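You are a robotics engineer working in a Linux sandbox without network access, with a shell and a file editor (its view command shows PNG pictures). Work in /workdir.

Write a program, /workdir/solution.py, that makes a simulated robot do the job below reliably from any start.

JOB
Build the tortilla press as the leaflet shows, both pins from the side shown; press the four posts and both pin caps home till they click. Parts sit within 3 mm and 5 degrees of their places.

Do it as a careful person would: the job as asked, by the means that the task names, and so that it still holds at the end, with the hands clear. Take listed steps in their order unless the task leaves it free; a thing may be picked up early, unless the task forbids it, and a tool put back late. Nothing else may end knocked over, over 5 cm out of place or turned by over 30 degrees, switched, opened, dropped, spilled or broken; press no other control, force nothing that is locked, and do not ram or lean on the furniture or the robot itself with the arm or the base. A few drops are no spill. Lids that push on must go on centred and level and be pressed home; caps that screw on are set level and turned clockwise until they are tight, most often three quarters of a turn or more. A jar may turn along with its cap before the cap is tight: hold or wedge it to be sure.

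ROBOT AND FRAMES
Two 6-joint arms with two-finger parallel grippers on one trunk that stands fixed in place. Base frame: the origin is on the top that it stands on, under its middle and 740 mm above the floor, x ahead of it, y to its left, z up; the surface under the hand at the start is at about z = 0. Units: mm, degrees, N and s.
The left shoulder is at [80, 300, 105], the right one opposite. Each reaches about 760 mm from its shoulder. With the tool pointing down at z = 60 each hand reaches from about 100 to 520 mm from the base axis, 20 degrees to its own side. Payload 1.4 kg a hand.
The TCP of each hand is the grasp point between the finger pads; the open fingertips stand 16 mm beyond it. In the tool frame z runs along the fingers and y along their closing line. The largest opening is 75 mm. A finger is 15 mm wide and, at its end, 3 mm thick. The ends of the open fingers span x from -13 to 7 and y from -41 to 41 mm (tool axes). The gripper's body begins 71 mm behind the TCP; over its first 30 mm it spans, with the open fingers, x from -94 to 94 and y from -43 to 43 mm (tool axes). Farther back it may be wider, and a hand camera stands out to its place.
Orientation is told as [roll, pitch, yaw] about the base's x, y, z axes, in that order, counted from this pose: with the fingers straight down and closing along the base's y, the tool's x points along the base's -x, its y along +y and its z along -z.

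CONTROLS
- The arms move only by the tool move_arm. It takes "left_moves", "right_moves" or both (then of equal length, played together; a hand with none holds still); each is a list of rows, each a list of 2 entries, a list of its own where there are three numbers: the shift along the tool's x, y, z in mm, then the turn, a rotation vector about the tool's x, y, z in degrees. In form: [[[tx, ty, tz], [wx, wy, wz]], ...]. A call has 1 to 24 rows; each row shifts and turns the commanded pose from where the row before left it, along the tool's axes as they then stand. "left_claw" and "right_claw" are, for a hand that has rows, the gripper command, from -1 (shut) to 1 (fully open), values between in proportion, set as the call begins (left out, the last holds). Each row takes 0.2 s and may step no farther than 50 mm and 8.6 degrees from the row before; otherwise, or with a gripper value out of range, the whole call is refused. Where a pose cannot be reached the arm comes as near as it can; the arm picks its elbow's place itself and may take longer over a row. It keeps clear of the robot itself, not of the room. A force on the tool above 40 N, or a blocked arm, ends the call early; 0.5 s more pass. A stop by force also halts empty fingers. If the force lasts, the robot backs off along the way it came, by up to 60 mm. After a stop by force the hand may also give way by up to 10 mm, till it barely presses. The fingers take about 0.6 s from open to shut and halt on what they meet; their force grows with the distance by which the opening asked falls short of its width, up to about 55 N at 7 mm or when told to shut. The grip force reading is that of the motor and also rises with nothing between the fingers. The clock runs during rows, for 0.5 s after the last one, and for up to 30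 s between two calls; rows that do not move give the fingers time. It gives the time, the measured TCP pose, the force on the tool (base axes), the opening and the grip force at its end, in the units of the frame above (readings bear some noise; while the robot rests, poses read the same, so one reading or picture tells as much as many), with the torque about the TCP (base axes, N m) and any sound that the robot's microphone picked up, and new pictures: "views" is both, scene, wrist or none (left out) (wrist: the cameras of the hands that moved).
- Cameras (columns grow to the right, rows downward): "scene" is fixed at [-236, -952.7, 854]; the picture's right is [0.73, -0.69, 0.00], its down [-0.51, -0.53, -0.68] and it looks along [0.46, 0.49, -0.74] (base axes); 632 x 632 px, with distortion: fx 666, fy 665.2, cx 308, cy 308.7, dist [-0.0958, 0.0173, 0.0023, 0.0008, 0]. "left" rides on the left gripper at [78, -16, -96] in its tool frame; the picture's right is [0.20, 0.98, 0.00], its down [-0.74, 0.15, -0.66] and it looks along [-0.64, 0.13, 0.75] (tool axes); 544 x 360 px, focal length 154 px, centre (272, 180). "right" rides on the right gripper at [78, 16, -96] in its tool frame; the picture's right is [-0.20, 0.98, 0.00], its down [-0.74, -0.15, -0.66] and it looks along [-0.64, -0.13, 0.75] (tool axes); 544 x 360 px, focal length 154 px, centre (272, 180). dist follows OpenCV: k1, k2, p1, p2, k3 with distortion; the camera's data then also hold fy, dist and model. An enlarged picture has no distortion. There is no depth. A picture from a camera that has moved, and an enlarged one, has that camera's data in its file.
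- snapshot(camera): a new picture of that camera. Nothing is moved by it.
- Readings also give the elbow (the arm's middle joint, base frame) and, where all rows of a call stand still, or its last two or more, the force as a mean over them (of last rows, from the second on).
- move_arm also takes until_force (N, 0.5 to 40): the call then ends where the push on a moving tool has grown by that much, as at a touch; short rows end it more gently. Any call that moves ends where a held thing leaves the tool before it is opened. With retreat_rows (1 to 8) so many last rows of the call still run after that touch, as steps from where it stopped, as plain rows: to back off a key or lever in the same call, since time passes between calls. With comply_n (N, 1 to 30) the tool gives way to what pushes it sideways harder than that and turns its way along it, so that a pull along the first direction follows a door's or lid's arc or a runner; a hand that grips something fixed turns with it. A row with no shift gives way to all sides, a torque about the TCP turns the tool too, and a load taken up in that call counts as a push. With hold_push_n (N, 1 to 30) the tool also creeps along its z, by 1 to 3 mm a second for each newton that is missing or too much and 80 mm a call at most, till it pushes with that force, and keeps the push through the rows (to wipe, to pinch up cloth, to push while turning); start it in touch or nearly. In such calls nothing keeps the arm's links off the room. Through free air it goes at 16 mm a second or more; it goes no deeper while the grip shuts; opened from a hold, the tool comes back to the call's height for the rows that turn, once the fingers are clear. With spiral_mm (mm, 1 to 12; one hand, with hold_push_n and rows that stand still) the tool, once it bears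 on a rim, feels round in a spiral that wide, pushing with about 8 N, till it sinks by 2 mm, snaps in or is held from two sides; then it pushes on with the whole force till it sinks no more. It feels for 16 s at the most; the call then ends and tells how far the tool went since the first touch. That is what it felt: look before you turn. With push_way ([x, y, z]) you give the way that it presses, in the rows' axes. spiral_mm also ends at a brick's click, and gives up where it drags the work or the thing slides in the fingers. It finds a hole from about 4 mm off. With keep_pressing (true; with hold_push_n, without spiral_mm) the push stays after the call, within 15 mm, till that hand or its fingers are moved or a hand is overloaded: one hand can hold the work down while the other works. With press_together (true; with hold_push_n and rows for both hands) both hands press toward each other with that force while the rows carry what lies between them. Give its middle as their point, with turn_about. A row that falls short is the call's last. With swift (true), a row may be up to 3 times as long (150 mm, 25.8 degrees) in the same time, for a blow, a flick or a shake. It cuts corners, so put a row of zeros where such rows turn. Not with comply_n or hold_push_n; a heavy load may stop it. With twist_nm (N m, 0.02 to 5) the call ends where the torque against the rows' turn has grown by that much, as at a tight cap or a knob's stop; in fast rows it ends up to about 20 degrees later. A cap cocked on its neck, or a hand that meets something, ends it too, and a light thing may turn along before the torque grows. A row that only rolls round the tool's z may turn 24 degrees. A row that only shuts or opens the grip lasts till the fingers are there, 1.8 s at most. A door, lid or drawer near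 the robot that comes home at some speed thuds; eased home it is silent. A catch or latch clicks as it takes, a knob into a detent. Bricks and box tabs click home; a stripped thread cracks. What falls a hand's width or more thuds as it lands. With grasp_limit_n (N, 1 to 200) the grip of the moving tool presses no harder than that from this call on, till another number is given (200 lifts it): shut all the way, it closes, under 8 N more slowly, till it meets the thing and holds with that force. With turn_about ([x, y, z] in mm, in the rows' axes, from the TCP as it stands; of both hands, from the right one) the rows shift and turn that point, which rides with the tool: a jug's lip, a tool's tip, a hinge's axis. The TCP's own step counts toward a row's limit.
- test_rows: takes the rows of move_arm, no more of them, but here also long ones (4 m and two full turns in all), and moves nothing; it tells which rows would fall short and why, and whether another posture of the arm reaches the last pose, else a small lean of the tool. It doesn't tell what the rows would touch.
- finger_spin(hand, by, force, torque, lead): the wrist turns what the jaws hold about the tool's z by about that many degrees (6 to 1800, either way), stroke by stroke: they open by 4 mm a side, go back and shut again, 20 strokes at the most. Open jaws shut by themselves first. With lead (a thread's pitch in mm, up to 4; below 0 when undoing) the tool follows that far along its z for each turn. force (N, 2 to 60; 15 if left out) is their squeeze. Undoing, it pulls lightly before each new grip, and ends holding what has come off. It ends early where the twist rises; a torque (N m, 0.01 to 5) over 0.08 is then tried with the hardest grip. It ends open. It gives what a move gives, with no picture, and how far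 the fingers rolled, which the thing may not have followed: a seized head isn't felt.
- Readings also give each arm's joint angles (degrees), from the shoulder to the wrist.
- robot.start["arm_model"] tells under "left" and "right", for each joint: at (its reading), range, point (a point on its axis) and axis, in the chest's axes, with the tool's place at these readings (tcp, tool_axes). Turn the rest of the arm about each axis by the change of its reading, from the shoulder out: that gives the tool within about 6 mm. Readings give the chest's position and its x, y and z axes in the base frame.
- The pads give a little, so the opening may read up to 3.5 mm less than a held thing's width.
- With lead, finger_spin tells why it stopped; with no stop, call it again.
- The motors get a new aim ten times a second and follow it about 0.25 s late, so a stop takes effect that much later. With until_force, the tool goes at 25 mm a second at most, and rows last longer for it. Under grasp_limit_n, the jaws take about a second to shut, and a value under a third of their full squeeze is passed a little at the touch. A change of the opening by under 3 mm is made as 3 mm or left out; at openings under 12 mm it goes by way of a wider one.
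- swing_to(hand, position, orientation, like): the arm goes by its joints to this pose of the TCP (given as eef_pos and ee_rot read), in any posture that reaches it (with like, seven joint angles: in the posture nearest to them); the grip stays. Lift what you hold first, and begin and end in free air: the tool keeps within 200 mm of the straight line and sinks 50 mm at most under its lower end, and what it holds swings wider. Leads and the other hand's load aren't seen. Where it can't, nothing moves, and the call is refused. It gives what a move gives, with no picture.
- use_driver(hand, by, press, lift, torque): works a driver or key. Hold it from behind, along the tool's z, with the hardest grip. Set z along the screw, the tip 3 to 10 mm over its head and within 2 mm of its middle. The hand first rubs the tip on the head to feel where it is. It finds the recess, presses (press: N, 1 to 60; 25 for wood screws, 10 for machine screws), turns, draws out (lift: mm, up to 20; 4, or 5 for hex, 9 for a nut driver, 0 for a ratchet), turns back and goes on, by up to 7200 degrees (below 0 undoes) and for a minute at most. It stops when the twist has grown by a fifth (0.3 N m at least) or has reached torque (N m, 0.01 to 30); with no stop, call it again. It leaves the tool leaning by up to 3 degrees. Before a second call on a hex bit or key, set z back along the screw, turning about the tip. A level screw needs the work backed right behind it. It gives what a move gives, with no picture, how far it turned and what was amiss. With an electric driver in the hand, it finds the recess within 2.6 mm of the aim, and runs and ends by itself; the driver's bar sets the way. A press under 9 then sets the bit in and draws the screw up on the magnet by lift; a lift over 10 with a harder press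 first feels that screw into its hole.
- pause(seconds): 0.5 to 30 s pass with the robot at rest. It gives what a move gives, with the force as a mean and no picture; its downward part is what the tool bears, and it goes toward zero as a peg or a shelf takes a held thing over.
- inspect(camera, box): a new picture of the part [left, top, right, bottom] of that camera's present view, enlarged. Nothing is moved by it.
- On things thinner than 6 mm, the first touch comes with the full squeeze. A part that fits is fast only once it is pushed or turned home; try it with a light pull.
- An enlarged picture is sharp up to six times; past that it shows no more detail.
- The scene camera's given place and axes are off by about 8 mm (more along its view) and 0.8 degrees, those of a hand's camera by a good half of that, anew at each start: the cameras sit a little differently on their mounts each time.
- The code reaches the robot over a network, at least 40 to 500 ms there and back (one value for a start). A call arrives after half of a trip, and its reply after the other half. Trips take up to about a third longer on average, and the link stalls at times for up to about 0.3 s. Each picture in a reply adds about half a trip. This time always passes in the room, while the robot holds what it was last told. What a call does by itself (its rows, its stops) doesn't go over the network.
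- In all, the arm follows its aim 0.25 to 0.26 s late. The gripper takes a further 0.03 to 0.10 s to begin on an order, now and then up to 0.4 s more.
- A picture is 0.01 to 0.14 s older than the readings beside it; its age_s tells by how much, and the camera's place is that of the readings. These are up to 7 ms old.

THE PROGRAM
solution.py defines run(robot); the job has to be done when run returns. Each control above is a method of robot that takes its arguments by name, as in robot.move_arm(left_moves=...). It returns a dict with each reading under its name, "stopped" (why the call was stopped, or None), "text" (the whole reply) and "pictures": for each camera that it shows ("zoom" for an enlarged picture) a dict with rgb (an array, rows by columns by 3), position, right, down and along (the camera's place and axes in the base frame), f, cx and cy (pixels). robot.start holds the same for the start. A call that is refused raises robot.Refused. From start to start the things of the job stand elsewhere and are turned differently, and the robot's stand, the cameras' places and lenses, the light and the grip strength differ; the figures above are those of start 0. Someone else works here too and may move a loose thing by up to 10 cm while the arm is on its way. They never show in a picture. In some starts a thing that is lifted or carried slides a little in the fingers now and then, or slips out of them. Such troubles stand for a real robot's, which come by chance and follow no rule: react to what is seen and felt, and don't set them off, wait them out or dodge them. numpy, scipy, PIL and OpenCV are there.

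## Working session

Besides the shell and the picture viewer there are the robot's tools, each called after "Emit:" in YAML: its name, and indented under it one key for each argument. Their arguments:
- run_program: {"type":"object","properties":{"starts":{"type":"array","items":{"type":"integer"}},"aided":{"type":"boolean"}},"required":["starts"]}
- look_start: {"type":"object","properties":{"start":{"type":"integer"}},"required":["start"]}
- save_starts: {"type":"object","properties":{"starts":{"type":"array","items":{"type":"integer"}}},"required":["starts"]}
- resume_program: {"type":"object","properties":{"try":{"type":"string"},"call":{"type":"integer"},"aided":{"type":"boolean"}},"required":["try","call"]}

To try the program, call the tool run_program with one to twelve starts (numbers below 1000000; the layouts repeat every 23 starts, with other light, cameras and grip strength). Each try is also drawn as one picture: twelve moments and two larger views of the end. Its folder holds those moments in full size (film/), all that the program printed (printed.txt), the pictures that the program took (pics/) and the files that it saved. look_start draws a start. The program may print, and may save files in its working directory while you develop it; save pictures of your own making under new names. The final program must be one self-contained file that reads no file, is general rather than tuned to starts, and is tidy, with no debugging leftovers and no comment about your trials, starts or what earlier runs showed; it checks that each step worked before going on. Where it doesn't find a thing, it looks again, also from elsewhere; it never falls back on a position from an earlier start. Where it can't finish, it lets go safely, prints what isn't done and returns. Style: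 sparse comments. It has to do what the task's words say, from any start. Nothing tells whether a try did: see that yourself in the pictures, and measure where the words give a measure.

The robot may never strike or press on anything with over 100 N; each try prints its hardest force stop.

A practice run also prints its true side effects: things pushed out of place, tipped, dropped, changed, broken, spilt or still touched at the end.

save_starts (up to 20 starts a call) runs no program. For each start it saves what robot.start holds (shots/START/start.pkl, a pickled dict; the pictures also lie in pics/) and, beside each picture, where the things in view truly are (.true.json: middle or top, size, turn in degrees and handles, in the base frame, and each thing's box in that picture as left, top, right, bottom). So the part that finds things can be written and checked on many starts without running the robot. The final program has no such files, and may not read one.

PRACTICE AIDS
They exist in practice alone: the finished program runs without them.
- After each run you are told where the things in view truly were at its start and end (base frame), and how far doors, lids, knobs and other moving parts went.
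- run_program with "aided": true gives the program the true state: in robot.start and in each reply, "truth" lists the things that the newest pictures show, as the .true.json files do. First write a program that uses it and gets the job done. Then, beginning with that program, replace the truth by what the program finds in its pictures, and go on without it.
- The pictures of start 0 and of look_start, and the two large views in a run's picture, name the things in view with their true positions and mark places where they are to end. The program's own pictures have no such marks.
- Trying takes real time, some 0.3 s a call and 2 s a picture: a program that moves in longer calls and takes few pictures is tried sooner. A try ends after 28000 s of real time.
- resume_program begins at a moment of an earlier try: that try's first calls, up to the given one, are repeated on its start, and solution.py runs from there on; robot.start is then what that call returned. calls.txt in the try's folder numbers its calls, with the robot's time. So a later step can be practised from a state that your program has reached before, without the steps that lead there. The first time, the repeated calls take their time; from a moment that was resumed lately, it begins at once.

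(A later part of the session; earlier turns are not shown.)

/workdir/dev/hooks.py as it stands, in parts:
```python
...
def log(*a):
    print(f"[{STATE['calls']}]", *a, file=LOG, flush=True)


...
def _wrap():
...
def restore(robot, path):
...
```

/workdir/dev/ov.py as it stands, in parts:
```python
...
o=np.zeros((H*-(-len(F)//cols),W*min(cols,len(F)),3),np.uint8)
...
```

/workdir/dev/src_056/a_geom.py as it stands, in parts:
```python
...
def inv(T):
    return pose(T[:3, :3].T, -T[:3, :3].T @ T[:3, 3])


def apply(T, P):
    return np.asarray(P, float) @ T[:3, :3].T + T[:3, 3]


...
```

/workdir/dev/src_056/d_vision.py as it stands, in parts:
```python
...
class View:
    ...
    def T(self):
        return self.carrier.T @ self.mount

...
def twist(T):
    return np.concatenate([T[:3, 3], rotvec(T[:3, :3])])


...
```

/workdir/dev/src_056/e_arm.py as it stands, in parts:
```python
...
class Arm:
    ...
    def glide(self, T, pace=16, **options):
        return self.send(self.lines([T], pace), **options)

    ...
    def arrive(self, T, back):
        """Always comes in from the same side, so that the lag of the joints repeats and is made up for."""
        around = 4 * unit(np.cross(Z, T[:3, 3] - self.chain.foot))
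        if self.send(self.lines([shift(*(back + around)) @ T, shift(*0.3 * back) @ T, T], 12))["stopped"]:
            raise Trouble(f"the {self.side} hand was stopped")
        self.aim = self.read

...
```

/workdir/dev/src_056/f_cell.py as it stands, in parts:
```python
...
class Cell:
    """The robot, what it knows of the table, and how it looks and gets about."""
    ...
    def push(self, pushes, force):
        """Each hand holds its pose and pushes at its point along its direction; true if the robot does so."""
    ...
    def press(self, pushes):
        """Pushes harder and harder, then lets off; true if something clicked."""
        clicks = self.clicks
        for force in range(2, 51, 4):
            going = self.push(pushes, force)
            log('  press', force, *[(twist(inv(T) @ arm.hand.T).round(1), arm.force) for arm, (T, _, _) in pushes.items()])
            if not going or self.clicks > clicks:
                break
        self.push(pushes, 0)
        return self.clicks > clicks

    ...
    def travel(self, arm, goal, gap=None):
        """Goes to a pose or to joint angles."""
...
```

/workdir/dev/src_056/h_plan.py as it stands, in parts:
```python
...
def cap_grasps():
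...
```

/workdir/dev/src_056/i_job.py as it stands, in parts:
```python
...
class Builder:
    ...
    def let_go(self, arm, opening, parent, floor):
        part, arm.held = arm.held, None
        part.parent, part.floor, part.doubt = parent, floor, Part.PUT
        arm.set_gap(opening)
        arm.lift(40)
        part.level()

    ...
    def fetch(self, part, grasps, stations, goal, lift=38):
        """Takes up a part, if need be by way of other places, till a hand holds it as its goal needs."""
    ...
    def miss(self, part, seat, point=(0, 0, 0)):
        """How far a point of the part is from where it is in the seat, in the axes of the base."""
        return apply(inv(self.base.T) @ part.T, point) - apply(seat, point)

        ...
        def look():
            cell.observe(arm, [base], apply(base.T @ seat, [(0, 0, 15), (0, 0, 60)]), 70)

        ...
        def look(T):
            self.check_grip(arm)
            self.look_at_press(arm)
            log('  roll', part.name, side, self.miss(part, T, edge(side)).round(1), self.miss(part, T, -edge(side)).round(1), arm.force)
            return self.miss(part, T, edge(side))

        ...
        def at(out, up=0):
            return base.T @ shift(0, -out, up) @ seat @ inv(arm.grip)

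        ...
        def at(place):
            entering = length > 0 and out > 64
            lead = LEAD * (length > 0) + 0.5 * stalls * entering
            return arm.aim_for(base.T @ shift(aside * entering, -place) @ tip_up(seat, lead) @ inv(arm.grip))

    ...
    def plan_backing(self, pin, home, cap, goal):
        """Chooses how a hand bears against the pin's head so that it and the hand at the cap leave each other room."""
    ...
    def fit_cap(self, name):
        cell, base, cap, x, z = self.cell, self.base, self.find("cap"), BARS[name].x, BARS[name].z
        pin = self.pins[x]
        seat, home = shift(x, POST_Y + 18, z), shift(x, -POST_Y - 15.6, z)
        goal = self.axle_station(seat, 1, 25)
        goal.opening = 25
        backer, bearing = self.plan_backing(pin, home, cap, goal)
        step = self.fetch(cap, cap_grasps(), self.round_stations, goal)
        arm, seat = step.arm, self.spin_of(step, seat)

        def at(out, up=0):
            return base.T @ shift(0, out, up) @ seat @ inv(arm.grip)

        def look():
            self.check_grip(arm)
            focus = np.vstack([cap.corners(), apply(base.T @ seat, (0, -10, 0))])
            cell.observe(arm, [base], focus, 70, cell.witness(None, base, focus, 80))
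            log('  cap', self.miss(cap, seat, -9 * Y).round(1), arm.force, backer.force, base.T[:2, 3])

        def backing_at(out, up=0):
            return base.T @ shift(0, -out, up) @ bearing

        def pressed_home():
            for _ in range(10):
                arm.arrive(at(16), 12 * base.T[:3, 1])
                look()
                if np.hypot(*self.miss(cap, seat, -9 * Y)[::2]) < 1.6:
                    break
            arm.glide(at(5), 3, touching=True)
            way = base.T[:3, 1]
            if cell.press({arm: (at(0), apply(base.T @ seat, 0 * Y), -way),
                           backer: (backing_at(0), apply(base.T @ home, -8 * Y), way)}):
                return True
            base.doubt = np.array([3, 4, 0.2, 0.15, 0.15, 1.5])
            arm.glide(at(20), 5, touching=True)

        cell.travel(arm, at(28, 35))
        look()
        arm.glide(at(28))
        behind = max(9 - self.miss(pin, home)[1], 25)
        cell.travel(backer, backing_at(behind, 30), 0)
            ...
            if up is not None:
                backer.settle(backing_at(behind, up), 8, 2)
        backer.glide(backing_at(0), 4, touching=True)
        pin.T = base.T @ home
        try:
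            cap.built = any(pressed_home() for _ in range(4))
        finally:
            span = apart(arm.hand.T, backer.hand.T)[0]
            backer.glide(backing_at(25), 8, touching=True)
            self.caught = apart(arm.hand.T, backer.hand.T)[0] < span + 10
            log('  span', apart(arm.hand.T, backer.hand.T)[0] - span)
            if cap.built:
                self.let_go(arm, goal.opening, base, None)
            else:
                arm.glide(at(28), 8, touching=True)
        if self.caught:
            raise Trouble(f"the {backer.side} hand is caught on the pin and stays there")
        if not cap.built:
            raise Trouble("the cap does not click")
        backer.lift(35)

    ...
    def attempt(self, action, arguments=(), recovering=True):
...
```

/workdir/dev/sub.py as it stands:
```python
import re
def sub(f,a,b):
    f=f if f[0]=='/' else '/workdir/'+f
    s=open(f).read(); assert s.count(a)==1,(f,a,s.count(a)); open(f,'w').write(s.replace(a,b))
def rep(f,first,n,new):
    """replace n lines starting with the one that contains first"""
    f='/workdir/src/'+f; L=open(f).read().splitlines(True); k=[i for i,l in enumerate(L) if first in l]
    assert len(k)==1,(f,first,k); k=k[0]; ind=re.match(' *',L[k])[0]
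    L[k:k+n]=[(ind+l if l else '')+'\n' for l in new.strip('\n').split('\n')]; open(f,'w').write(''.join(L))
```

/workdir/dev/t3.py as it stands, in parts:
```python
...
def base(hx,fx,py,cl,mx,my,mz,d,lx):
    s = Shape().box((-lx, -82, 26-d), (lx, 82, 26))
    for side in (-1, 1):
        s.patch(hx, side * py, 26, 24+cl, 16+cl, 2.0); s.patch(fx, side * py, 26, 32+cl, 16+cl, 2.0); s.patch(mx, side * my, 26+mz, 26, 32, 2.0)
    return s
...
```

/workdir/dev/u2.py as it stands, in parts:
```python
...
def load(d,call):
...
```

```bash
cd /workdir; python3 - <<'P'
exec(open('/workdir/dev/sub.py').read())
f='src/i_job.py'
sub(f,'''        goal.opening = 25
        backer, bearing = self.plan_backing(pin, home, cap, goal)
        step = self.fetch(cap, cap_grasps(), self.round_stations, goal)
''','''        goal.opening = 25

        def on_pin():
            return np.abs(self.miss(cap, seat)).max() < 5

        backer, bearing = self.plan_backing(pin, home, cap, goal)
        step = self.fetch(cap, cap_grasps(), self.round_stations, goal, 0 if on_pin() else 38)
''')
sub(f,'''        def pressed_home():
            for _ in range(10):
                arm.arrive(at(16), 12 * base.T[:3, 1])
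                look()
                if np.hypot(*self.miss(cap, seat, -9 * Y)[::2]) < 1.6:
                    break
            arm.glide(at(5), 3, touching=True)
            way = base.T[:3, 1]
            if cell.press({arm: (at(0), apply(base.T @ seat, 0 * Y), -way),
                           backer: (backing_at(0), apply(base.T @ home, -8 * Y), way)}):
                return True
            base.doubt = np.array([3, 4, 0.2, 0.15, 0.15, 1.5])
            arm.glide(at(20), 5, touching=True)

        cell.travel(arm, at(28, 35))
        look()
        arm.glide(at(28))
''','''        def slip_on():
            for _ in range(10):
                arm.arrive(at(16), 12 * base.T[:3, 1])
                look()
                if np.hypot(*self.miss(cap, seat, -9 * Y)[::2]) < 1.6:
                    break
            arm.glide(at(5), 3, touching=True)

        def pressed_home():
            """A cap that has wedged on the pin would drag the press along, so it gets only a short pull."""
            if not on_pin():
                slip_on()
            way = base.T[:3, 1]
            if cell.press({arm: (at(0), apply(base.T @ seat, 0 * Y), -way),
                           backer: (backing_at(0), apply(base.T @ home, -8 * Y), way)}):
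                return True
            base.doubt = np.array([3, 4, 0.2, 0.15, 0.15, 1.5])
            arm.glide(at(11), 4, touching=True)
            look()

        if not on_pin():
            cell.travel(arm, at(28, 35))
            look()
            arm.glide(at(28))
''')
sub(f,'''            if cap.built:
                self.let_go(arm, goal.opening, base, None)
            else:''','''            if cap.built or on_pin():
                self.let_go(arm, goal.opening, base, None)
            else:''')
sub('src/f_cell.py','for force in range(2, 51, 4):','for force in (*range(2, 30, 4), *range(30, 51, 2)):')
P
cat > dev/u22.py <<'P'
def run(robot):
    _wrap()
    b, name = restore(robot, '056_start196/cp_0322_fit_cap.pkl')
    press, n = Cell.press, [0]
    def weak(self, pushes):
        n[0] += 1
        top = {1: 26, 2: 26, 3: 22, 4: 26}.get(n[0])
        log('PRESS', n[0], top, b.base.T[:2, 3])
        if top is None:
            r = press(self, pushes)
            log('PRESSED', r)
            for force in (*range(2, 30, 4), *range(30, 51, 2)):
                going = self.push(pushes, force)
                log('  more', force, *[(twist(inv(T) @ arm.hand.T).round(1), arm.force) for arm, (T, _, _) in pushes.items()])
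                if not going: break
            self.push(pushes, 0)
            return r
        clicks = self.clicks
        for force in range(2, top + 1, 4):
            self.push(pushes, force)
        self.push(pushes, 0)
        return self.clicks > clicks
    Cell.press = weak
    print(b.attempt(b.fit_cap, (name,)), b.base.T[:2, 3])
    print(b.attempt(b.review, (name,)), b.base.T[:2, 3])
    b.attempt(b.withdraw, recovering=False)
P
sh dev/b.sh u22
```

```text
(no output)
```

Emit:
resume_program:
  try: "056_start196"
  call: 322

```text
start 196: the program ran to its end; ended at 883 s after 311 calls; force stops 1, the hardest at 40 N; side effects: none; picture: runs/057_start196/film.png
truly, at the start (base frame, mm): press base middle [340.0, -330.0, 14.0], turned -90.0 degrees; press lid middle [219.0, -107.0, 21.0], turned -110.0 degrees; press lever middle [485.0, 0.0, 25.0], turned -23.0 degrees; hinge pin middle [323.0, -671.0, 22.0], turned 3.0 degrees; hinge pin middle [378.0, -668.0, 22.0], turned 3.0 degrees; short post middle [398.0, -541.0, 8.0], turned 22.0 degrees; short post middle [372.0, -467.0, 8.0], turned -83.0 degrees; tall post middle [119.0, -603.0, 8.0], turned 111.0 degrees; tall post middle [130.0, -427.0, 8.0], turned 103.0 degrees; pin cap middle [428.0, -627.0, 17.0], turned -177.0 degrees; pin cap middle [431.0, -687.0, 17.0], turned -177.0 degrees; gift crate middle [347.0, 265.0, 20.0], turned -90.0 degrees; cactus jelly jar middle [320.0, 95.0, 41.0], turned -90.0 degrees; post rack middle [255.0, -495.0, 10.0], turned -90.0 degrees; cactus jelly jar middle [210.0, 95.0, 41.0], turned -90.0 degrees; pin board middle [377.0, -664.0, 11.0], turned -87.0 degrees
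truly, at the end (base frame, mm): press base middle [339.0, -329.0, 14.0], turned -89.0 degrees; press lid middle [352.0, -329.0, 48.0], turned -89.0 degrees; press lever middle [485.0, 0.0, 25.0], turned -23.0 degrees; hinge pin middle [321.0, -671.0, 22.0], turned -177.0 degrees; hinge pin middle [439.0, -330.0, 56.0], turned 0.0 degrees; short post middle [440.0, -352.0, 42.0], turned -89.0 degrees; short post middle [439.0, -304.0, 42.0], turned -89.0 degrees; tall post middle [236.0, -353.0, 54.0], turned 91.0 degrees; tall post middle [235.0, -306.0, 54.0], turned 91.0 degrees; pin cap middle [439.0, -287.0, 56.0], turned -180.0 degrees; pin cap middle [431.0, -687.0, 17.0], turned -177.0 degrees; post rack middle [255.0, -495.0, 10.0], turned -90.0 degrees; gift crate middle [347.0, 265.0, 20.0], turned -90.0 degrees; pin board middle [376.0, -664.0, 11.0], turned -87.0 degrees; cactus jelly jar middle [210.0, 95.0, 41.0], turned -90.0 degrees; cactus jelly jar middle [320.0, 95.0, 41.0], turned -90.0 degrees
Trouble: the cap does not click.
Trouble: the cap is not seen where it was expected.
Trouble: the cap is not seen where it was expected.
Trouble: the cap is not seen where it was expected.
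True [ 343.54 -332.74]
True [ 344.15 -331.93]
```

```bash
cd /workdir; grep -v "  mv \|  test \|  press " runs/057_start196/log.txt | cut -c1-260 | sed -n 1,140p
```

```text
[322] plan cap 12.0 0.3s | l w18/29 tilt -57>-57 to [ 440. -281.   63.]
[322] plan pin 7.7 0.1s | r w0/0 tilt -27>-27 to [ 441. -385.   59.]
[322] plan cap 18.5 0.8s | r w18/29 tilt -30>0 to [ 266. -191.   23.] | l w18/29 tilt -45>-60 to [ 439. -279.   64.]
[328] obs r ['1.86 0.89 0.89 cap'] board: [ 1.5  0.4 -0.5  0.1 -0.1  0.1] cap: [ 1.7  0.4 -0.4  0.  -0.   0. ]
[334] obs r ['0.97 0.97 0.97 board'] board: [ 0.5 -0.1  0.3 -0.1 -0.1  0.1] cap: [-0. -0.  0. -0.  0. -0.]
[337] obs r ['1.72 0.77 0.77 cap'] base: [-0.4 -0.9  0.1 -0.1  0.  -0.2] cap: [ 0.2 -0.   0.4  0.1 -0.  -0.1]
[339] obs r ['1.70 0.75 0.75 cap', '1.66 0.71 0.71 cap', '1.65 0.71 0.71 cap'] base: [-0.1 -0.2  0.  -0.   0.  -0.1] cap: [ 0.1  0.  -0.1 -0.  -0.   0. ]
[342] plan cap 11.1 0.1s | l w18/29 tilt -45>-60 to [ 439. -279.   64.]
[347] obs l ['1.56 0.74 0.74 base', '1.57 0.75 0.75 base', '1.53 0.75 0.75 base'] base: [ 2.1 -1.1  2.4  0.1 -0.1  0.2] cap: [-0.3 -3.4  2.5  0.1 -0.1 -0.3]
[350] obs l ['1.59 0.77 0.77 base'] base: [ 1.6  0.9 -0.4  0.1  0.   0.2] cap: [ 0.9 -1.  -0.1 -0.1 -0.1  0.3]
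[359] obs lw ['1.67 0.80 0.86 cap'] base: [-0.6  0.1 -1.4  0.1  0.6  0.3] cap: [ 0.   1.9  0.4  2.1 -0.   0.1]
[359]   cap [ 0.  31.2 42.7] [-3.   5.2 -0.3] [ 0.4 -1.   1.4] [ 346.   -332.66]
[364] obs rw ['0.82 0.83 0.83 base'] base: [-1.4 -0.7 -0.2  0.3  0.1  0.5]
[368] obs rw ['0.84 0.85 0.85 base'] base: [ 0.2 -0.9 -0.2 -0.   0.   0.4]
[372] obs l ['1.47 0.61 0.61 cap', '1.48 0.65 0.65 cap', '1.42 0.64 0.64 cap'] base: [-3.6  0.4  0.3 -0.   0.  -0.2] cap: [ 0.5 -1.  -1.5 -0.4 -0.3  0. ]
[372]   cap [ 4.7 13.4  0.5] [-4.4  7.2 -0.4] [ 3.4 -1.6  0.3] [ 343.87 -333.48]
[375] obs l ['1.54 0.67 0.67 cap', '1.55 0.70 0.70 cap', '1.53 0.69 0.69 cap'] base: [-0.1 -0.4  0.2 -0.   0.  -0.2] cap: [-0.5  1.3  1.8 -1.1  0.3 -0.1]
[375]   cap [-1.5 18.2  1.3] [-4.1  6.3 -0.4] [ 3.4 -2.4 -0.1] [ 343.92 -333.72]
[378] obs l ['1.66 0.77 0.77 cap'] base: [-0.3  0.1 -0.  -0.   0.1 -0. ] cap: [ 0.1 -1.7 -0.1 -0.1 -0.  -0. ]
[378]   cap [ 0.5 14.6 -0.3] [-5.4  9.8  0.7] [ 2.7 -2.3 -0.1] [ 343.87 -333.63]
[379] PRESS 1 26 [ 343.87 -333.63]
[390] obs l ['1.52 0.67 0.67 cap', '1.56 0.72 0.72 cap', '1.49 0.72 0.72 cap'] base: [ 2.8  1.4  1.3 -0.2 -0.   0.2] cap: [ 0.   0.5  0.  -0.3 -0.   0.2]
[390]   cap [-1.9  8.1 -2.4] [ 4.5 -7.2  0.9] [-0.5  0.2  0. ] [ 346.08 -331.97]
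[393] obs l ['1.58 0.72 0.72 cap', '1.62 0.75 0.75 cap', '1.62 0.80 0.80 cap'] base: [-3.1 -0.8 -1.2  0.1  0.1 -0.4] cap: [-0.1  0.2  0.  -0.1  0.1 -0.4]
[393]   cap [ 2.5 17.1  1. ] [-5.1  9.5 -0.3] [-0.8 -0.7  0.1] [ 344.69 -332.59]
[396] obs l ['1.59 0.72 0.72 cap', '1.59 0.73 0.73 cap', '1.56 0.75 0.75 cap'] base: [-0.1 -0.2 -0.3  0.   0.  -0.1] cap: [ 0.1 -0.7 -0.1  0.1 -0.1  0.2]
[396]   cap [ 0.5 15.4  0.4] [-4.9  8.9 -0.1] [-0.4 -0.6  0.4] [ 344.81 -332.73]
[397] PRESS 2 26 [ 344.81 -332.73]
[408] obs l ['1.48 0.65 0.65 cap', '1.54 0.72 0.72 cap', '1.51 0.75 0.75 cap'] base: [ 2.4  1.4  1.5 -0.2 -0.   0.6] cap: [ 0.1  0.6  0.1 -0.1 -0.   0.1]
[408]   cap [-1.1  9.2 -3. ] [ 3.8 -6.4 -0.3] [-2.6  1.1  0.1] [ 346.62 -330.94]
[411] obs l ['1.57 0.70 0.70 cap', '1.56 0.72 0.72 cap', '1.46 0.74 0.74 cap'] base: [-3.2 -1.2 -0.9  0.1  0.2 -0.3] cap: [-0.  -0.6 -0.1  0.   0.  -0.1]
[411]   cap [ 2.6 16.9  1.7] [-2.8  7.3  0.6] [-2.9  0.9 -0.8] [ 346.29 -331.29]
[414] obs l ['1.57 0.70 0.70 cap', '1.59 0.73 0.73 cap', '1.59 0.75 0.75 cap'] base: [-0.2 -0.3 -0.   0.   0.  -0.3] cap: [-0.   0.7  0.1  0.2  0.   0.1]
[414]   cap [-0.8 17.8  0.9] [-2.8  7.   0. ] [-1.7  0.9  0. ] [ 346.22 -331.57]
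[415] PRESS 3 22 [ 346.22 -331.57]
[425] obs l ['1.59 0.71 0.71 cap', '1.52 0.70 0.70 cap', '1.54 0.76 0.76 cap'] base: [ 2.5  0.6  1.3 -0.2 -0.   0.3] cap: [ 0.  -0.7 -0.1 -0.2 -0.  -0.1]
[425]   cap [-1.   8.6 -3.3] [ 1.7 -4.3 -0.4] [-2.8  1.5 -0.4] [ 347.2  -331.08]
[428] obs l ['1.60 0.71 0.71 cap', '1.56 0.71 0.71 cap', '1.55 0.74 0.74 cap'] base: [-3.9 -0.6 -1.3  0.1  0.1 -0.3] cap: [-0.  -0.1 -0.   0.2  0.   0. ]
[428]   cap [ 3.3 16.9  1. ] [-3.5  6.8  0. ] [-1.3  0.4 -0.7] [ 346.34 -331.19]
[431] obs l ['1.60 0.75 0.75 cap', '1.59 0.74 0.74 cap', '1.53 0.75 0.75 cap'] base: [-0.  -0.2  0.3 -0.   0.  -0.1] cap: [ 0.   0.1 -0.  -0.1 -0.  -0. ]
[431]   cap [ 0.9 17.3  0.2] [-2.1  6.9 -0.7] [-2.1  1.8  0.4] [ 346.39 -331.28]
[432] PRESS 4 26 [ 346.39 -331.28]
[443] obs l ['1.57 0.72 0.72 cap', '1.57 0.74 0.74 cap', '1.55 0.70 0.70 cap'] base: [ 2.   0.3  0.8 -0.1 -0.   0.2] cap: [ 0.  -0.   0.  -0.1 -0.  -0. ]
[443]   cap [-0.8  8.6 -3.3] [ 4.1 -8.5  0.4] [ 0.1  0.2 -0.1] [ 347.18 -331.09]
[444]   span 24.928845776110407
[445] TROUBLE the cap does not click ['attempt:2550', 'fit_cap:2531']
[467]   sight cap 0.86 1.00 0 [ 268. -192.    9.]
[467]   sight cap 0.81 1.00 0 [ 268. -192.    9.]
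[467]   sight cap 0.80 1.00 0 [ 268. -192.    9.]
[467]   sight cap 0.79 1.00 0 [ 269. -190.    6.]
[467]   sight cap 0.66 1.00 0 [ 266. -195.    9.]
[467] examined (1797, 1645) 5s []
[470] survey ['jar', 'cap'] [ 268. -192.    9.] right
[471] obs r ['0.79 0.80 0.80 base'] base: [-2.7 -1.2  0.1  0.4 -0.  -0.8]
[473]   sight jar 0.46 0.33 1 [ 721. -144.   41.]
[473]   sight cap 0.87 1.00 0 [ 268. -192.    8.]
[473]   sight cap 0.84 1.00 0 [ 268. -192.    8.]
[473]   sight cap 0.84 1.00 0 [ 267. -192.    9.]
[473]   sight cap 0.83 1.00 1 [ 268. -193.    9.]
[473] examined (360, 1041) 2s [('cap', 268, -193)]
[475] plan cap 12.1 0.3s | l w18/29 tilt -60>-60 to [ 439. -278.   64.]
[475] plan pin 7.7 0.1s | r w0/0 tilt -27>-27 to [ 442. -384.   59.]
[475] plan cap 24.8 0.5s | r w18/29 tilt -45>45 to [ 306. -273.   64.] | l w18/29 tilt -50>-56 to [ 441. -278.   65.]
[478] obs r ['0.47 0.47 0.47 cap', '0.47 0.48 0.48 cap', '0.47 0.48 0.48 cap'] cap: [-0. -0.  0.  0. -0. -0.]
[478] TROUBLE the cap is not seen where it was expected ['attempt:2550', 'fit_cap:2470', 'fetch:2152', 'pick:2010', 'observe2:2635', 'observe:1072']
[490]   sight cap 0.85 1.00 0 [ 268. -192.    9.]
[490]   sight cap 0.79 1.00 0 [ 269. -192.    9.]
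[490]   sight cap 0.79 1.00 0 [ 269. -191.    7.]
[490] examined (1797, 1645) 4s []
[493] survey ['jar', 'cap'] [ 268. -192.    9.] right
[494] obs r ['0.79 0.79 0.79 base'] base: [-1.5 -0.8 -0.2  0.2  0.1 -0.5]
[496]   sight jar 0.49 0.49 1 [ 732. -138.   41.]
[496]   sight jar 0.43 0.74 1 [722. 149.  41.]
[496]   sight cap 0.84 1.00 0 [ 267. -192.    9.]
[496]   sight cap 0.81 1.00 1 [ 269. -193.    8.]
[496] examined (360, 1053) 3s [('cap', 269, -193)]
[498] plan cap 12.1 0.3s | l w18/29 tilt -60>-60 to [ 439. -279.   64.]
[498] plan pin 7.7 0.1s | r w0/0 tilt -27>-27 to [ 442. -385.   58.]
[498] plan cap 25.4 0.7s | r w18/29 tilt 30>-60 to [ 304. -271.   61.] | l w18/29 tilt -50>-58 to [ 441. -280.   63.]
[503] obs r ['0.41 0.42 0.42 cap', '0.42 0.42 0.42 cap', '0.42 0.42 0.42 cap'] cap: [ 0.  0.  0.  0. -0. -0.]
[503] TROUBLE the cap is not seen where it was expected ['attempt:2550', 'fit_cap:2470', 'fetch:2152', 'pick:2010', 'observe2:2635', 'observe:1072']
[517]   sight cap 0.86 1.00 0 [ 268. -192.    9.]
[517]   sight cap 0.80 1.00 0 [ 268. -192.    9.]
[517] examined (1797, 1645) 5s []
[520] survey ['jar', 'cap'] [ 268. -192.    9.] right
[521] obs r ['0.75 0.76 0.76 base', '0.74 0.75 0.75 base', '0.72 0.76 0.76 base'] base: [-1.1 -0.6 -0.3  0.2  0.1 -0.4]
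[523]   sight jar 0.53 0.19 1 [679. 171.  40.]
[523]   sight jar 0.42 0.81 1 [725. 148.  41.]
[523]   sight jar 0.42 0.34 1 [ 724. -148.   41.]
[523]   sight cap 0.87 1.00 0 [ 268. -192.    9.]
[523]   sight cap 0.83 1.00 0 [ 268. -192.    9.]
[523]   sight cap 0.83 1.00 1 [ 269. -193.    9.]
[523] examined (360, 1041) 2s [('cap', 269, -193)]
[525] plan cap 12.2 0.3s | l w18/29 tilt -60>-60 to [ 439. -280.   64.]
[525] plan pin 7.7 0.1s | r w0/0 tilt -27>-27 to [ 441. -385.   58.]
[525] plan cap 25.4 0.6s | r w18/29 tilt -45>45 to [ 305. -273.   64.] | l w18/29 tilt -50>-58 to [ 441. -281.   63.]
[529] obs r ['0.34 0.34 0.34 cap', '0.34 0.35 0.35 cap', '0.33 0.34 0.34 cap'] cap: [ 0.  0.  0.  0.  0. -0.]
[529] TROUBLE the cap is not seen where it was expected ['attempt:2550', 'fit_cap:2470', 'fetch:2152', 'pick:2010', 'observe2:2635', 'observe:1072']
[542]   sight cap 0.83 1.00 0 [ 269. -192.    9.]
[542]   sight cap 0.77 1.00 0 [ 268. -192.    9.]
[542]   sight cap 0.66 1.00 1 [ 266. -195.    9.]
[542] examined (1797, 1645) 4s []
[546] survey ['jar', 'cap'] [ 269. -192.    9.] right
[547] obs r ['0.76 0.76 0.76 base'] base: [-3.7  2.9 -2.8  0.4  0.6  0.2]
[549]   sight jar 0.54 0.39 1 [732. 460.  41.]
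[549]   sight jar 0.46 0.37 1 [744. 486.  40.]
[549]   sight cap 0.82 1.00 0 [ 267. -191.    8.]
[549]   sight cap 0.79 1.00 0 [ 267. -191.    8.]
[549] examined (360, 876) 2s []
[556] survey ['jar', 'cap'] [ 267. -191.    8.] right
[557] obs r ['0.80 0.80 0.80 base'] base: [-2.5  2.6 -2.   0.4  0.5  0.2]
[559]   sight cap 0.88 1.00 0 [ 267. -191.    8.]
[559]   sight cap 0.77 1.00 0 [ 267. -191.    8.]
[559] examined (360, 874) 2s []
[565] survey ['jar', 'cap'] [ 267. -191.    8.] right
[566] obs r ['0.81 0.81 0.81 base'] base: [-1.1 -0.3 -0.4  0.1  0.2 -0.4]
[568]   sight jar 0.46 1.00 1 [679. 290.  41.]
[568]   sight jar 0.44 0.37 1 [722. -70.  41.]
[568]   sight jar 0.40 0.93 1 [683. 179.  41.]
[568]   sight jar 0.37 1.00 1 [688. 443.  41.]
[568]   sight jar 0.35 1.00 1 [674. 334.  41.]
[568]   sight cap 0.81 1.00 1 [ 267. -191.    8.]
[568] examined (360, 911) 2s [('cap', 267, -191)]
[570] plan cap 12.1 0.2s | l w18/29 tilt -60>-60 to [ 438. -279.   64.]
[570] plan pin 7.7 0.1s | r w0/0 tilt -27>-27 to [ 441. -385.   58.]
[570] plan cap 13.6 0.1s | l w18/29 tilt -45>-60 to [ 438. -279.   64.]
[573] obs l ['0.85 0.86 0.86 cap'] cap: [-0.9 -2.3  1.2  0.3  0.2  1.8]
[582] obs lw ['1.66 0.83 0.87 cap'] base: [ 2.5  1.1 -1.9  0.2  0.1  0.4] cap: [ 0.   2.   0.5  1.4 -0.  -0. ]
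[582]   cap [-1.4 30.8 40.1] [-0.1 -0.7  2.5] [ 0.5  0.6 -0.1] [ 345.55 -332.3 ]
[587] obs rw ['0.82 0.82 0.84 base'] base: [-0.6  0.2 -1.2  0.   0.1  0.1]
[590] obs rw ['0.83 0.83 0.85 base'] base: [ 0.3 -0.9  0.2 -0.1 -0.1  0.1]
[594] obs l ['1.50 0.62 0.62 cap', '1.55 0.70 0.70 cap', '1.52 0.70 0.70 cap'] base: [-3.3 -0.6  0.5 -0.   0.1  0. ] cap: [-0.  -0.4  0.2 -1.3  0.  -0.2]
[594]   cap [ 4.3 15.4  2.6] [-3.1  7.7  0.8] [ 3.  -2.2 -0.3] [ 343.4  -332.63]
[597] obs l ['1.56 0.69 0.69 cap', '1.55 0.72 0.72 cap', '1.55 0.74 0.74 cap'] base: [ 0.3 -0.1  0.  -0.   0.   0. ] cap: [ 0.1 -0.9 -0.1  0.1 -0.1  0.2]
[597]   cap [ 0.4 15.8  0.3] [-2.3  3.7 -0.5] [ 2.7 -0.6 -0.4] [ 343.54 -332.74]
[598] PRESS 5 None [ 343.54 -332.74]
[607] PRESSED True
[608]   more 2 (array([-1.7, -0.9,  0.5,  0.2, -0. ,  0. ]), array([ 2.6, -3.3,  3.2])) (array([-0.2,  1.4,  0.6, -0.5, -0.1, -0.1]), array([-0.6, -1.2,  0.7]))
[609]   more 6 (array([-2.7, -1. ,  0.8,  0.1, -0.3, -0.1]), array([ 2.3, -2.5,  1.4])) (array([-0.6,  2.6,  0.9, -0.8, -0.1, -0.1]), array([ 1.9, -4.5,  1.8]))
[610]   more 10 (array([-4.4, -1. ,  0.8,  0.3, -0.5, -0.1]), array([2.6, 0.5, 2. ])) (array([-0.4,  3.6,  0.8, -1.1, -0. , -0.1]), array([-0.6, -7.5,  0.1]))
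```

```bash
cd /workdir; grep -v "  mv \|  test \|  press " runs/057_start196/log.txt | cut -c1-200 | sed -n 141,170p; cat dev/ov.py; ls runs/057_start196/obs | grep "o04[789]\|o05[0-7]"; python3 - <<'P'
import cv2,numpy as np
ims=[cv2.imread(f'/workdir/runs/057_start196/obs/{n}') for n in ('o0478_0.jpg','o0503_0.jpg','o0529_0.jpg','o0573_0.jpg')]
cv2.imwrite('/workdir/dev/o.jpg',np.vstack([np.hstack(ims[:2]),np.hstack(ims[2:])]))
P
```

```text
[611]   more 14 (array([-6. , -1.5,  0.9,  0.3, -0.7, -0.1]), array([-0.8, 13.8,  0.2])) (array([ 0.1,  4.8,  0.8, -1.4,  0.2, -0.2]), array([  1.7, -12.6,   0.5]))
[612]   more 18 (array([-6.7, -1.7,  1. ,  0.3, -0.8, -0.1]), array([-0.4, 14.8,  1.7])) (array([ 1.1,  5.7,  0.5, -1.6,  0.2, -0.2]), array([ -2.3, -11.1,  -1.2]))
[613]   more 22 (array([-8.2, -1.6,  1.1,  0.2, -1.2, -0.2]), array([ 0.2, 14.8,  0.7])) (array([ 0.9,  6.8,  0.8, -1.8,  0.2, -0.2]), array([ -0.6, -16.3,  -0.9]))
[614]   more 26 (array([-9.6, -1.9,  1. ,  0.5, -1.3, -0.2]), array([ 2. , 15.4,  1.8])) (array([ 1.3,  8. ,  1.1, -2.2,  0.4, -0.2]), array([ -0.2, -19.5,   0.1]))
[615]   more 30 (array([-10.5,  -1.9,   1.6,   0.5,  -1.6,  -0.1]), array([ 1. , 14.7,  4.3])) (array([ 1.5,  9.2,  1.2, -2.3,  0.2, -0.4]), array([  3.1, -24.5,   1.5]))
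[616]   more 32 (array([-2.6, -1.6, -1.1,  0.1,  1. ,  0.2]), array([ 0.5, -0.3,  1. ])) (array([-0.9,  0.7,  1.4, -0. , -0. , -1.4]), array([-1.9, -0.6,  0.3]))
[618]   span 19.464918670275637
[631] obs rw ['1.64 0.80 0.84 base'] base: [ 0.5 -0.5 -0.4 -0.5  0.1 -0.3] lid: [ 1.6 -0.4 -0.4 -0.5 -0.3 -0.1]
[631]   lay lid [0.2 0.2 1.2] [ 0.2 -0.8]
import sys,glob,cv2,numpy as np
d=sorted(glob.glob('/workdir/runs/'+sys.argv[1]+'*'))[-1]
lo,hi=(int(sys.argv[2]),int(sys.argv[3])) if len(sys.argv)>3 else (0,9999)
cols=int(sys.argv[4]) if len(sys.argv)>4 else 3
F=[f for f in sorted(glob.glob(d+'/obs/o[0-9]*.jpg')) if lo<=int(f[-10:-6])<=hi]
W=min(544,1632//cols); H=W*360//544
o=np.zeros((H*-(-len(F)//cols),W*min(cols,len(F)),3),np.uint8)
for k,f in enumerate(F):
    im=cv2.imread(f); s=min(W/im.shape[1],H/im.shape[0]); im=cv2.resize(im,None,fx=s,fy=s,interpolation=cv2.INTER_AREA)[:H,:W]
    cv2.putText(im,f[-10:-4],(3,14),0,.5,(0,255,255),1)
    o[k//cols*H:k//cols*H+im.shape[0],k%cols*W:k%cols*W+im.shape[1]]=im
cv2.imwrite('/workdir/dev/o.jpg',o,[1,90]); print(d,len(F))
o0471_0.jpg
o0473_s.jpg
o0478_0.jpg
o0490_s.jpg
o0494_0.jpg
o0496_s.jpg
o0503_0.jpg
o0517_s.jpg
o0521_0.jpg
o0523_s.jpg
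o0529_0.jpg
o0542_s.jpg
o0547_0.jpg
o0549_s.jpg
o0557_0.jpg
o0559_s.jpg
o0566_0.jpg
o0568_s.jpg
o0573_0.jpg
```

View /workdir/dev/o.jpg

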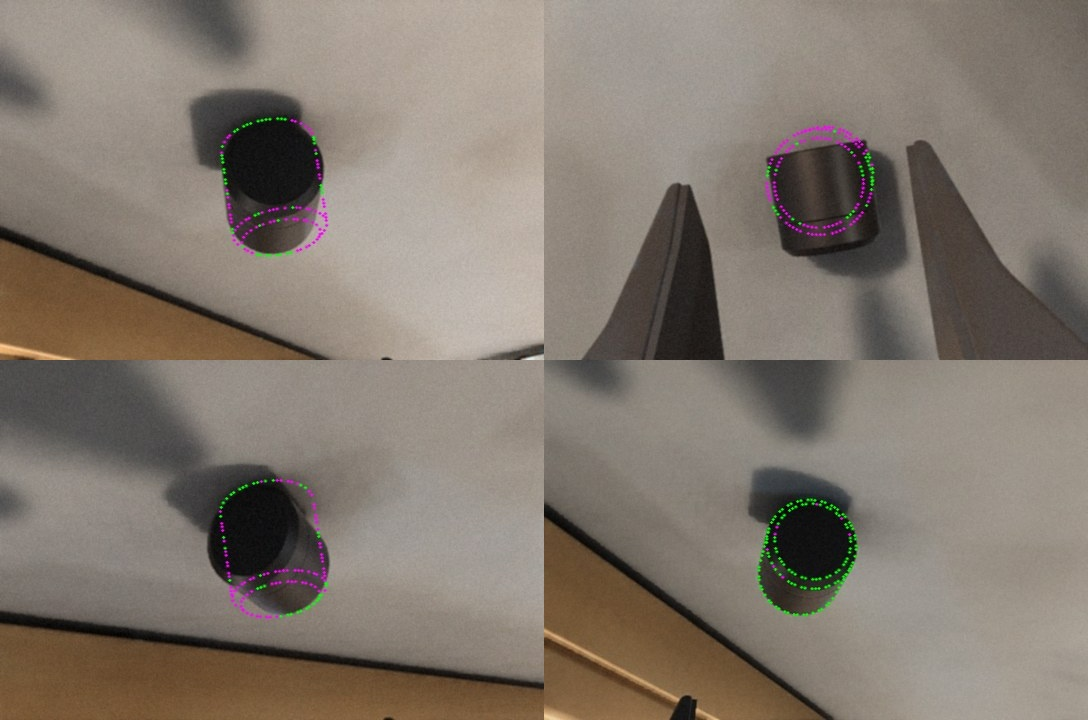

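```bash
cd /workdir; grep "^\[60[3-7]\]\|^\[61[4-7]\]" runs/057_start196/log.txt | cut -c1-330; echo; grep -h "stopped in row" runs/0[3-5]*_start*/log.txt | grep -o "stopped in row [0-9]* ([a-z]* hand): [^;]*" | sed 's/row [0-9]* ([a-z]* hand)//' | sed 's/[0-9.]* N/N/' | sort | uniq -c | sort -rn | head; tail -5 runs/057_start196/calls.txt | cut -c1-300; grep -n "^61[4-6]\b\|^ *61[4-6]\b" runs/057_start196/calls.txt | cut -c1-600
```

```text
[603]    mv l 4 t 835.7 [429.9, -287.6, 73.6] F [5.9, 2.6, 1.5] gap 16.8   
[603]    mv r 4 t 835.7 [437.0, -377.4, 59.5] F [0.8, -15.1, -1.1] gap 0.0   
[603]   press 18 (array([-7.5, -0.7,  2. , -0.1, -1.2, -0.1]), array([5.9, 2.6, 1.5])) (array([-0.3,  4. ,  0.6, -1.4, -0.1, -0.3]), array([  0.8, -15.1,  -1.1]))
[604]    mv l 4 t 837.1 [428.8, -288.5, 73.9] F [-4.8, 24.0, -1.5] gap 16.8   
[604]    mv r 4 t 837.1 [436.8, -375.9, 59.0] F [0.0, -18.9, -1.1] gap 0.0   
[604]   press 22 (array([-8.8, -1.3,  1.9,  0.1, -1.3, -0.1]), array([-4.8, 24. , -1.5])) (array([ 0. ,  5.4,  1.2, -1.7,  0. , -0.5]), array([  0. , -18.9,  -1.1]))
[605]    mv l 4 t 838.6 [427.9, -289.5, 74.1] F [-2.3, 23.8, -1.3] gap 16.8   
[605]    mv r 4 t 838.6 [436.6, -375.0, 59.1] F [3.0, -22.4, -0.9] gap 0.0   
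[605]   press 26 (array([-10. ,  -1.8,   2.1,   0. ,  -1.8,  -0.1]), array([-2.3, 23.8, -1.3])) (array([ 0.2,  6.3,  1.2, -1.8,  0. , -0.5]), array([  3. , -22.4,  -0.9]))
[606]    mv l 4 t 840.1 [427.1, -290.4, 75.3] F [-4.0, 31.3, -0.9] gap 16.8   ['heard: snap']
[606]    mv r 4 t 840.1 [436.4, -373.8, 59.0] F [0.8, -23.0, -1.7] gap 0.0   ['heard: snap']
[606]   press 30 (array([-11.6,  -1.5,   1.8,   0.2,  -1.9,  -0. ]), array([-4. , 31.3, -0.9])) (array([ 0.4,  7.5,  1.5, -2.3,  0. , -0.5]), array([  0.8, -23. ,  -1.7]))
[607]    mv l 19 t 844.5 [432.5, -281.1, 70.9] F [0.2, -0.8, 2.4] gap 16.8   
[607]    mv r 19 t 844.5 [436.6, -381.2, 58.7] F [2.4, -0.9, -0.1] gap 0.0   
[607] PRESSED True
[614]    mv l 4 t 854.6 [427.3, -288.6, 74.4] F [2.0, 15.4, 1.8] gap 16.8   
[614]    mv r 4 t 854.6 [435.4, -373.4, 59.1] F [-0.2, -19.5, 0.1] gap 0.0   
[614]   more 26 (array([-9.6, -1.9,  1. ,  0.5, -1.3, -0.2]), array([ 2. , 15.4,  1.8])) (array([ 1.3,  8. ,  1.1, -2.2,  0.4, -0.2]), array([ -0.2, -19.5,   0.1]))
[615]    mv l 4 t 856.1 [427.1, -289.6, 74.6] F [1.0, 14.7, 4.3] gap 16.8   
[615]    mv r 4 t 856.1 [435.1, -372.2, 59.1] F [3.1, -24.5, 1.5] gap 0.0   
[615]   more 30 (array([-10.5,  -1.9,   1.6,   0.5,  -1.6,  -0.1]), array([ 1. , 14.7,  4.3])) (array([ 1.5,  9.2,  1.2, -2.3,  0.2, -0.4]), array([  3.1, -24.5,   1.5]))
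[616]    mv l 3 t 857.5 [430.0, -282.2, 72.1] F [0.5, -0.3, 1.0] gap 16.8  stopped in row 3 (left hand): the force on the tool passed its limit at 40 N (the readings are from after the stop); the commanded pose is now the measured one ['stops so far: 1, the hardest at 40 N', 'stopped in row 3 (left hand): the force on the tool p
[616]    mv r 3 t 857.5 [438.2, -380.4, 58.5] F [-1.9, -0.6, 0.3] gap 0.0  stopped in row 3 (left hand): the force on the tool passed its limit at 40 N (the readings are from after the stop); the commanded pose is now the measured one ['stops so far: 1, the hardest at 40 N', 'stopped in row 3 (left hand): the force on the tool p
[616]   more 32 (array([-2.6, -1.6, -1.1,  0.1,  1. ,  0.2]), array([ 0.5, -0.3,  1. ])) (array([-0.9,  0.7,  1.4, -0. , -0. , -1.4]), array([-1.9, -0.6,  0.3]))
[617]    mv l 2 t 858.5 [432.2, -282.1, 71.0] F [-1.6, 4.0, 1.9] gap 16.8   ['stops so far: 1, the hardest at 40 N']
[617]    mv r 2 t 858.5 [437.4, -379.0, 59.0] F [-2.2, -0.5, -0.3] gap 0.0   ['stops so far: 1, the hardest at 40 N']

     42 stopped in : the force on the tool passed its limit at N (the readings are from after the stop)
     39 stopped in : the arm was blocked (arm near the other arm)
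     32 stopped in : the held thing left the tool
     25 stopped in : the arm was blocked (hand on something outside)
     19 stopped in : the force on the tool passed its limit at N (the readings are from after the stop) (hand on the other arm)
     10 stopped in : the arm was blocked (hand on the other arm)
      9 stopped in : the arm was blocked
629 878.9 s move_arm
630 879.0 s inspect
631 879.5 s inspect
632 880.2 s test_rows
633 883.0 s move_arm
614:614 854.6 s move_arm
615:615 856.1 s move_arm
616:616 857.5 s move_arm
```

```bash
cd /workdir; python3 - <<'P'
exec(open('/workdir/dev/sub.py').read())
sub('src/f_cell.py','for force in (*range(2, 30, 4), *range(30, 51, 2)):','for force in range(2, 51, 4):')
P
cat > dev/u22.py <<'P'
def run(robot):
    _wrap()
    b, name = restore(robot, '056_start196/cp_0322_fit_cap.pkl')
    press, n = Cell.press, [0]
    def weak(self, pushes):
        n[0] += 1
        log('PRESS', n[0], b.base.T[:2, 3])
        if n[0] == 1:
            log('PRESSED', press(self, pushes))
            return False
        for force in range(2, 23, 4):
            self.push(pushes, force)
        self.push(pushes, 0)
        return n[0] > 4
    Cell.press = weak
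    print(b.attempt(b.fit_cap, (name,)), b.base.T[:2, 3])
    print(b.attempt(b.review, (name,)), b.base.T[:2, 3])
    b.attempt(b.withdraw, recovering=False)
P
sh dev/b.sh u22
```

```text
(no output)
```

Emit:
resume_program:
  try: "056_start196"
  call: 322

```text
start 196: the program ran to its end; ended at 671 s after 168 calls; force stops 0; side effects: none; picture: runs/058_start196/film.png
truly, at the start (base frame, mm): press base middle [340.0, -330.0, 14.0], turned -90.0 degrees; press lid middle [219.0, -107.0, 21.0], turned -110.0 degrees; press lever middle [485.0, 0.0, 25.0], turned -23.0 degrees; hinge pin middle [323.0, -671.0, 22.0], turned 3.0 degrees; hinge pin middle [378.0, -668.0, 22.0], turned 3.0 degrees; short post middle [398.0, -541.0, 8.0], turned 22.0 degrees; short post middle [372.0, -467.0, 8.0], turned -83.0 degrees; tall post middle [119.0, -603.0, 8.0], turned 111.0 degrees; tall post middle [130.0, -427.0, 8.0], turned 103.0 degrees; pin cap middle [428.0, -627.0, 17.0], turned -177.0 degrees; pin cap middle [431.0, -687.0, 17.0], turned -177.0 degrees; gift crate middle [347.0, 265.0, 20.0], turned -90.0 degrees; cactus jelly jar middle [320.0, 95.0, 41.0], turned -90.0 degrees; post rack middle [255.0, -495.0, 10.0], turned -90.0 degrees; cactus jelly jar middle [210.0, 95.0, 41.0], turned -90.0 degrees; pin board middle [377.0, -664.0, 11.0], turned -87.0 degrees
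truly, at the end (base frame, mm): press base middle [335.0, -320.0, 14.0], turned -86.0 degrees; press lid middle [347.0, -319.0, 48.0], turned -86.0 degrees; press lever middle [485.0, 0.0, 25.0], turned -23.0 degrees; hinge pin middle [321.0, -671.0, 22.0], turned -177.0 degrees; hinge pin middle [435.0, -316.0, 56.0], turned 4.0 degrees; short post middle [436.0, -336.0, 42.0], turned -85.0 degrees; short post middle [432.0, -289.0, 42.0], turned -85.0 degrees; tall post middle [233.0, -351.0, 54.0], turned 94.0 degrees; tall post middle [229.0, -304.0, 54.0], turned 95.0 degrees; pin cap middle [432.0, -271.0, 56.0], turned -176.0 degrees; pin cap middle [431.0, -687.0, 17.0], turned -177.0 degrees; post rack middle [255.0, -495.0, 10.0], turned -90.0 degrees; gift crate middle [347.0, 265.0, 20.0], turned -90.0 degrees; pin board middle [376.0, -664.0, 11.0], turned -87.0 degrees; cactus jelly jar middle [210.0, 95.0, 41.0], turned -90.0 degrees; cactus jelly jar middle [320.0, 95.0, 41.0], turned -90.0 degrees
Trouble: the cap does not click.
True [ 339.01 -320.41]
True [ 339.03 -320.72]
```

```bash
cd /workdir; grep -v "  mv \|  test \|  press " runs/058_start196/log.txt | cut -c1-200 | sed -n 14,80p
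```

```text
[369] obs rw ['0.83 0.83 0.84 base'] base: [-0.7 -1.8 -0.2 -0.1  0.   0.3]
[373] obs l ['1.52 0.64 0.64 cap', '1.52 0.70 0.70 cap', '1.45 0.67 0.67 cap'] base: [-2.7  0.6 -0.1  0.   0.1 -0.3] cap: [ 0.1 -1.4 -1.4 -0.6 -0.  -0.1]
[373]   cap [ 4.3 13.3 -0.3] [-3.6  7.4  0.7] [ 3.5 -3.1 -0.8] [ 345.31 -333.25]
[376] obs l ['1.59 0.72 0.72 cap', '1.56 0.69 0.69 cap', '1.60 0.74 0.74 cap'] base: [-0.8  0.3  0.2 -0.1  0.  -0.1] cap: [-0.2  2.3  1.9 -1.   0.1  0.1]
[376]   cap [-1.2 17.7  1.9] [-3.   7.5 -0.8] [ 2.4 -0.7 -0.6] [ 344.59 -332.86]
[379] obs l ['1.53 0.67 0.67 cap', '1.58 0.76 0.76 cap', '1.53 0.74 0.74 cap'] base: [-0.   0.2 -0.1 -0.   0.  -0.1] cap: [ 0.2 -1.9 -1.1  6.  -0.2  0.4]
[379]   cap [ 1.7 13.6 -1.4] [-4.6 10.1 -0.1] [ 1.6 -1.   0.2] [ 344.64 -332.67]
[382] obs l ['1.57 0.72 0.72 cap', '1.57 0.72 0.72 cap', '1.56 0.74 0.74 cap'] base: [-0.1 -0.2  0.5 -0.1  0.1  0. ] cap: [ 0.1 -0.2 -0.2  1.7 -0.1  0.4]
[382]   cap [-0.1 16.8  0.2] [-3.1  5.4 -0.3] [ 1.8 -1.4 -0.3] [ 344.64 -332.62]
[383] PRESS 1 [ 344.64 -332.62]
[394] PRESSED False
[397] obs l ['1.54 0.73 0.73 cap', '1.54 0.72 0.72 cap', '1.49 0.70 0.70 cap'] base: [-2.5  2.2  2.  -0.3  0.2  0.8] cap: [-0.1  0.4  0.1 -0.7  0.1 -0.3]
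[397]   cap [ 0.6  0.4 -0.4] [ 4.7 -8.3 -2.2] [-1.6 -0.6  0. ] [ 343.27 -329.57]
[397] PRESS 2 [ 343.27 -329.57]
[407] obs l ['1.51 0.72 0.72 cap', '1.47 0.69 0.69 cap', '1.47 0.70 0.70 cap'] base: [-1.8  2.3  0.5 -0.1  0.1  1.2] cap: [ 0.   0.   0.   0.3 -0.   0.1]
[407]   cap [ 0.6  0.3 -0.1] [ 4.5 -7.9 -1.9] [ 3.9 -3.6  1.6] [ 342.12 -327.14]
[407] PRESS 3 [ 342.12 -327.14]
[417] obs l ['1.50 0.71 0.71 cap', '1.51 0.72 0.72 cap', '1.49 0.69 0.69 cap'] base: [-1.9  3.4  0.3 -0.   0.   1.4] cap: [ 0.   0.1 -0.   0.8 -0.1  0.3]
[417]   cap [ 0.8 -0.4 -0.3] [ 5.  -6.6 -1.9] [-1.3 -0.3 -2. ] [ 340.36 -323.72]
[417] PRESS 4 [ 340.36 -323.72]
[427] obs l ['1.53 0.75 0.75 cap', '1.51 0.75 0.75 cap', '1.53 0.77 0.77 cap'] base: [-2.2  2.2  0.4 -0.1  0.1  1.3] cap: [ 0.1 -0.3  0.1  0.2 -0.1  0.5]
[427]   cap [ 0.6 -0.2  0.1] [ 5.  -7.8 -2.1] [-2.1 -2.5 -0.1] [ 338.41 -321.43]
[428]   span 13.508210829802167
[430] TROUBLE the cap does not click ['attempt:2550', 'fit_cap:2531']
[446] examined (1797, 1645) 2s []
[446] plan cap 11.0 0.1s | l w18/29 tilt -56>-56 to [ 430. -262.   64.]
[446] plan pin 7.2 0.0s | r w0/0 tilt -14>-14 to [ 439. -366.   59.]
[446] plan cap 12.0 0.1s | l w18/29 tilt -58>-56 to [ 429. -260.   65.]
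[450] obs l ['1.46 0.63 0.63 cap', '1.49 0.66 0.66 cap', '1.43 0.65 0.65 cap'] base: [ 2.   1.6 -1.  -0.1 -0.3 -0.2] cap: [ 0.2  4.7 -1.  -0.3 -0.2 -0.4]
[454] obs l ['1.54 0.68 0.68 cap', '1.50 0.67 0.67 cap', '1.47 0.68 0.68 cap'] base: [ 1.8  0.4 -0.3 -0.1 -0.1 -0. ] cap: [ 1.1  0.6 -1.6  0.5 -0.1  0.6]
[463] obs rw ['0.82 0.82 0.88 base'] base: [-0.2 -1.1 -1.2  0.1  0.2 -0.2]
[466] obs rw ['0.81 0.81 0.86 base'] base: [ 0.  -0.8 -0.   0.  -0.1  0.1]
[467] PRESS 5 [ 339.01 -320.41]
[475]   span 21.69073597566745
[488] obs rw ['1.65 0.80 0.84 base'] base: [-0.1 -2.8  0.1 -0.2  0.1 -0.7] lid: [ 1.  -2.9  0.2 -0.1 -0.  -0.6]
[488]   lay lid [0.2 0.2 0.9] [ 0.2 -0.7]
```

```bash
cd /workdir; python3 - <<'P'
exec(open('/workdir/dev/sub.py').read())
sub('src/i_job.py','backer.glide(backing_at(25), 8, touching=True)','backer.glide(backing_at(28), 8, touching=True)')
P
ls shots | tr '\n' ' '; ls shots/1 shots/1/pics; python3 -c "
import json,glob
d=json.load(open(glob.glob('/workdir/shots/1/pics/*scene*.true.json')[0])); print(type(d)); print(str(d)[:600])"
```

```text
0 1 10 11 12 13 14 15 16 17 18 19 2 20 21 22 3 4 5 6 7 8 9 shots/1:
pics
start.pkl

shots/1/pics:
000_left.json
000_left.png
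000_left.true.json
000_right.json
000_right.png
000_right.true.json
000_scene.json
000_scene.png
000_scene.true.json
<class 'dict'>
{'time_s': 0.0, 'things': [{'name': 'press base', 'centre': [345.0, -28.0, 14.0], 'size': [164.0, 260.0, 27.0], 'yaw': -92.0, 'tilt': 0, 'foot_top_z': [0.0, 27.0], 'box': [256, 271, 421, 418]}, {'name': 'press lid', 'centre': [233.0, 165.0, 21.0], 'size': [160.0, 199.0, 42.0], 'yaw': 87.0, 'tilt': 0, 'foot_top_z': [0.0, 42.0], 'box': [199, 385, 380, 512]}, {'name': 'press lever', 'centre': [350.0, 296.0, 25.0], 'size': [30.0, 261.0, 49.0], 'yaw': 88.0, 'tilt': 0, 'foot_top_z': [0.0, 49.0], 'box': [91, 415, 242, 557]}, {'name': 'hinge pin', 'centre': [200.0, -365.0, 22.0], 'size': [18.0, 18.0, 
```

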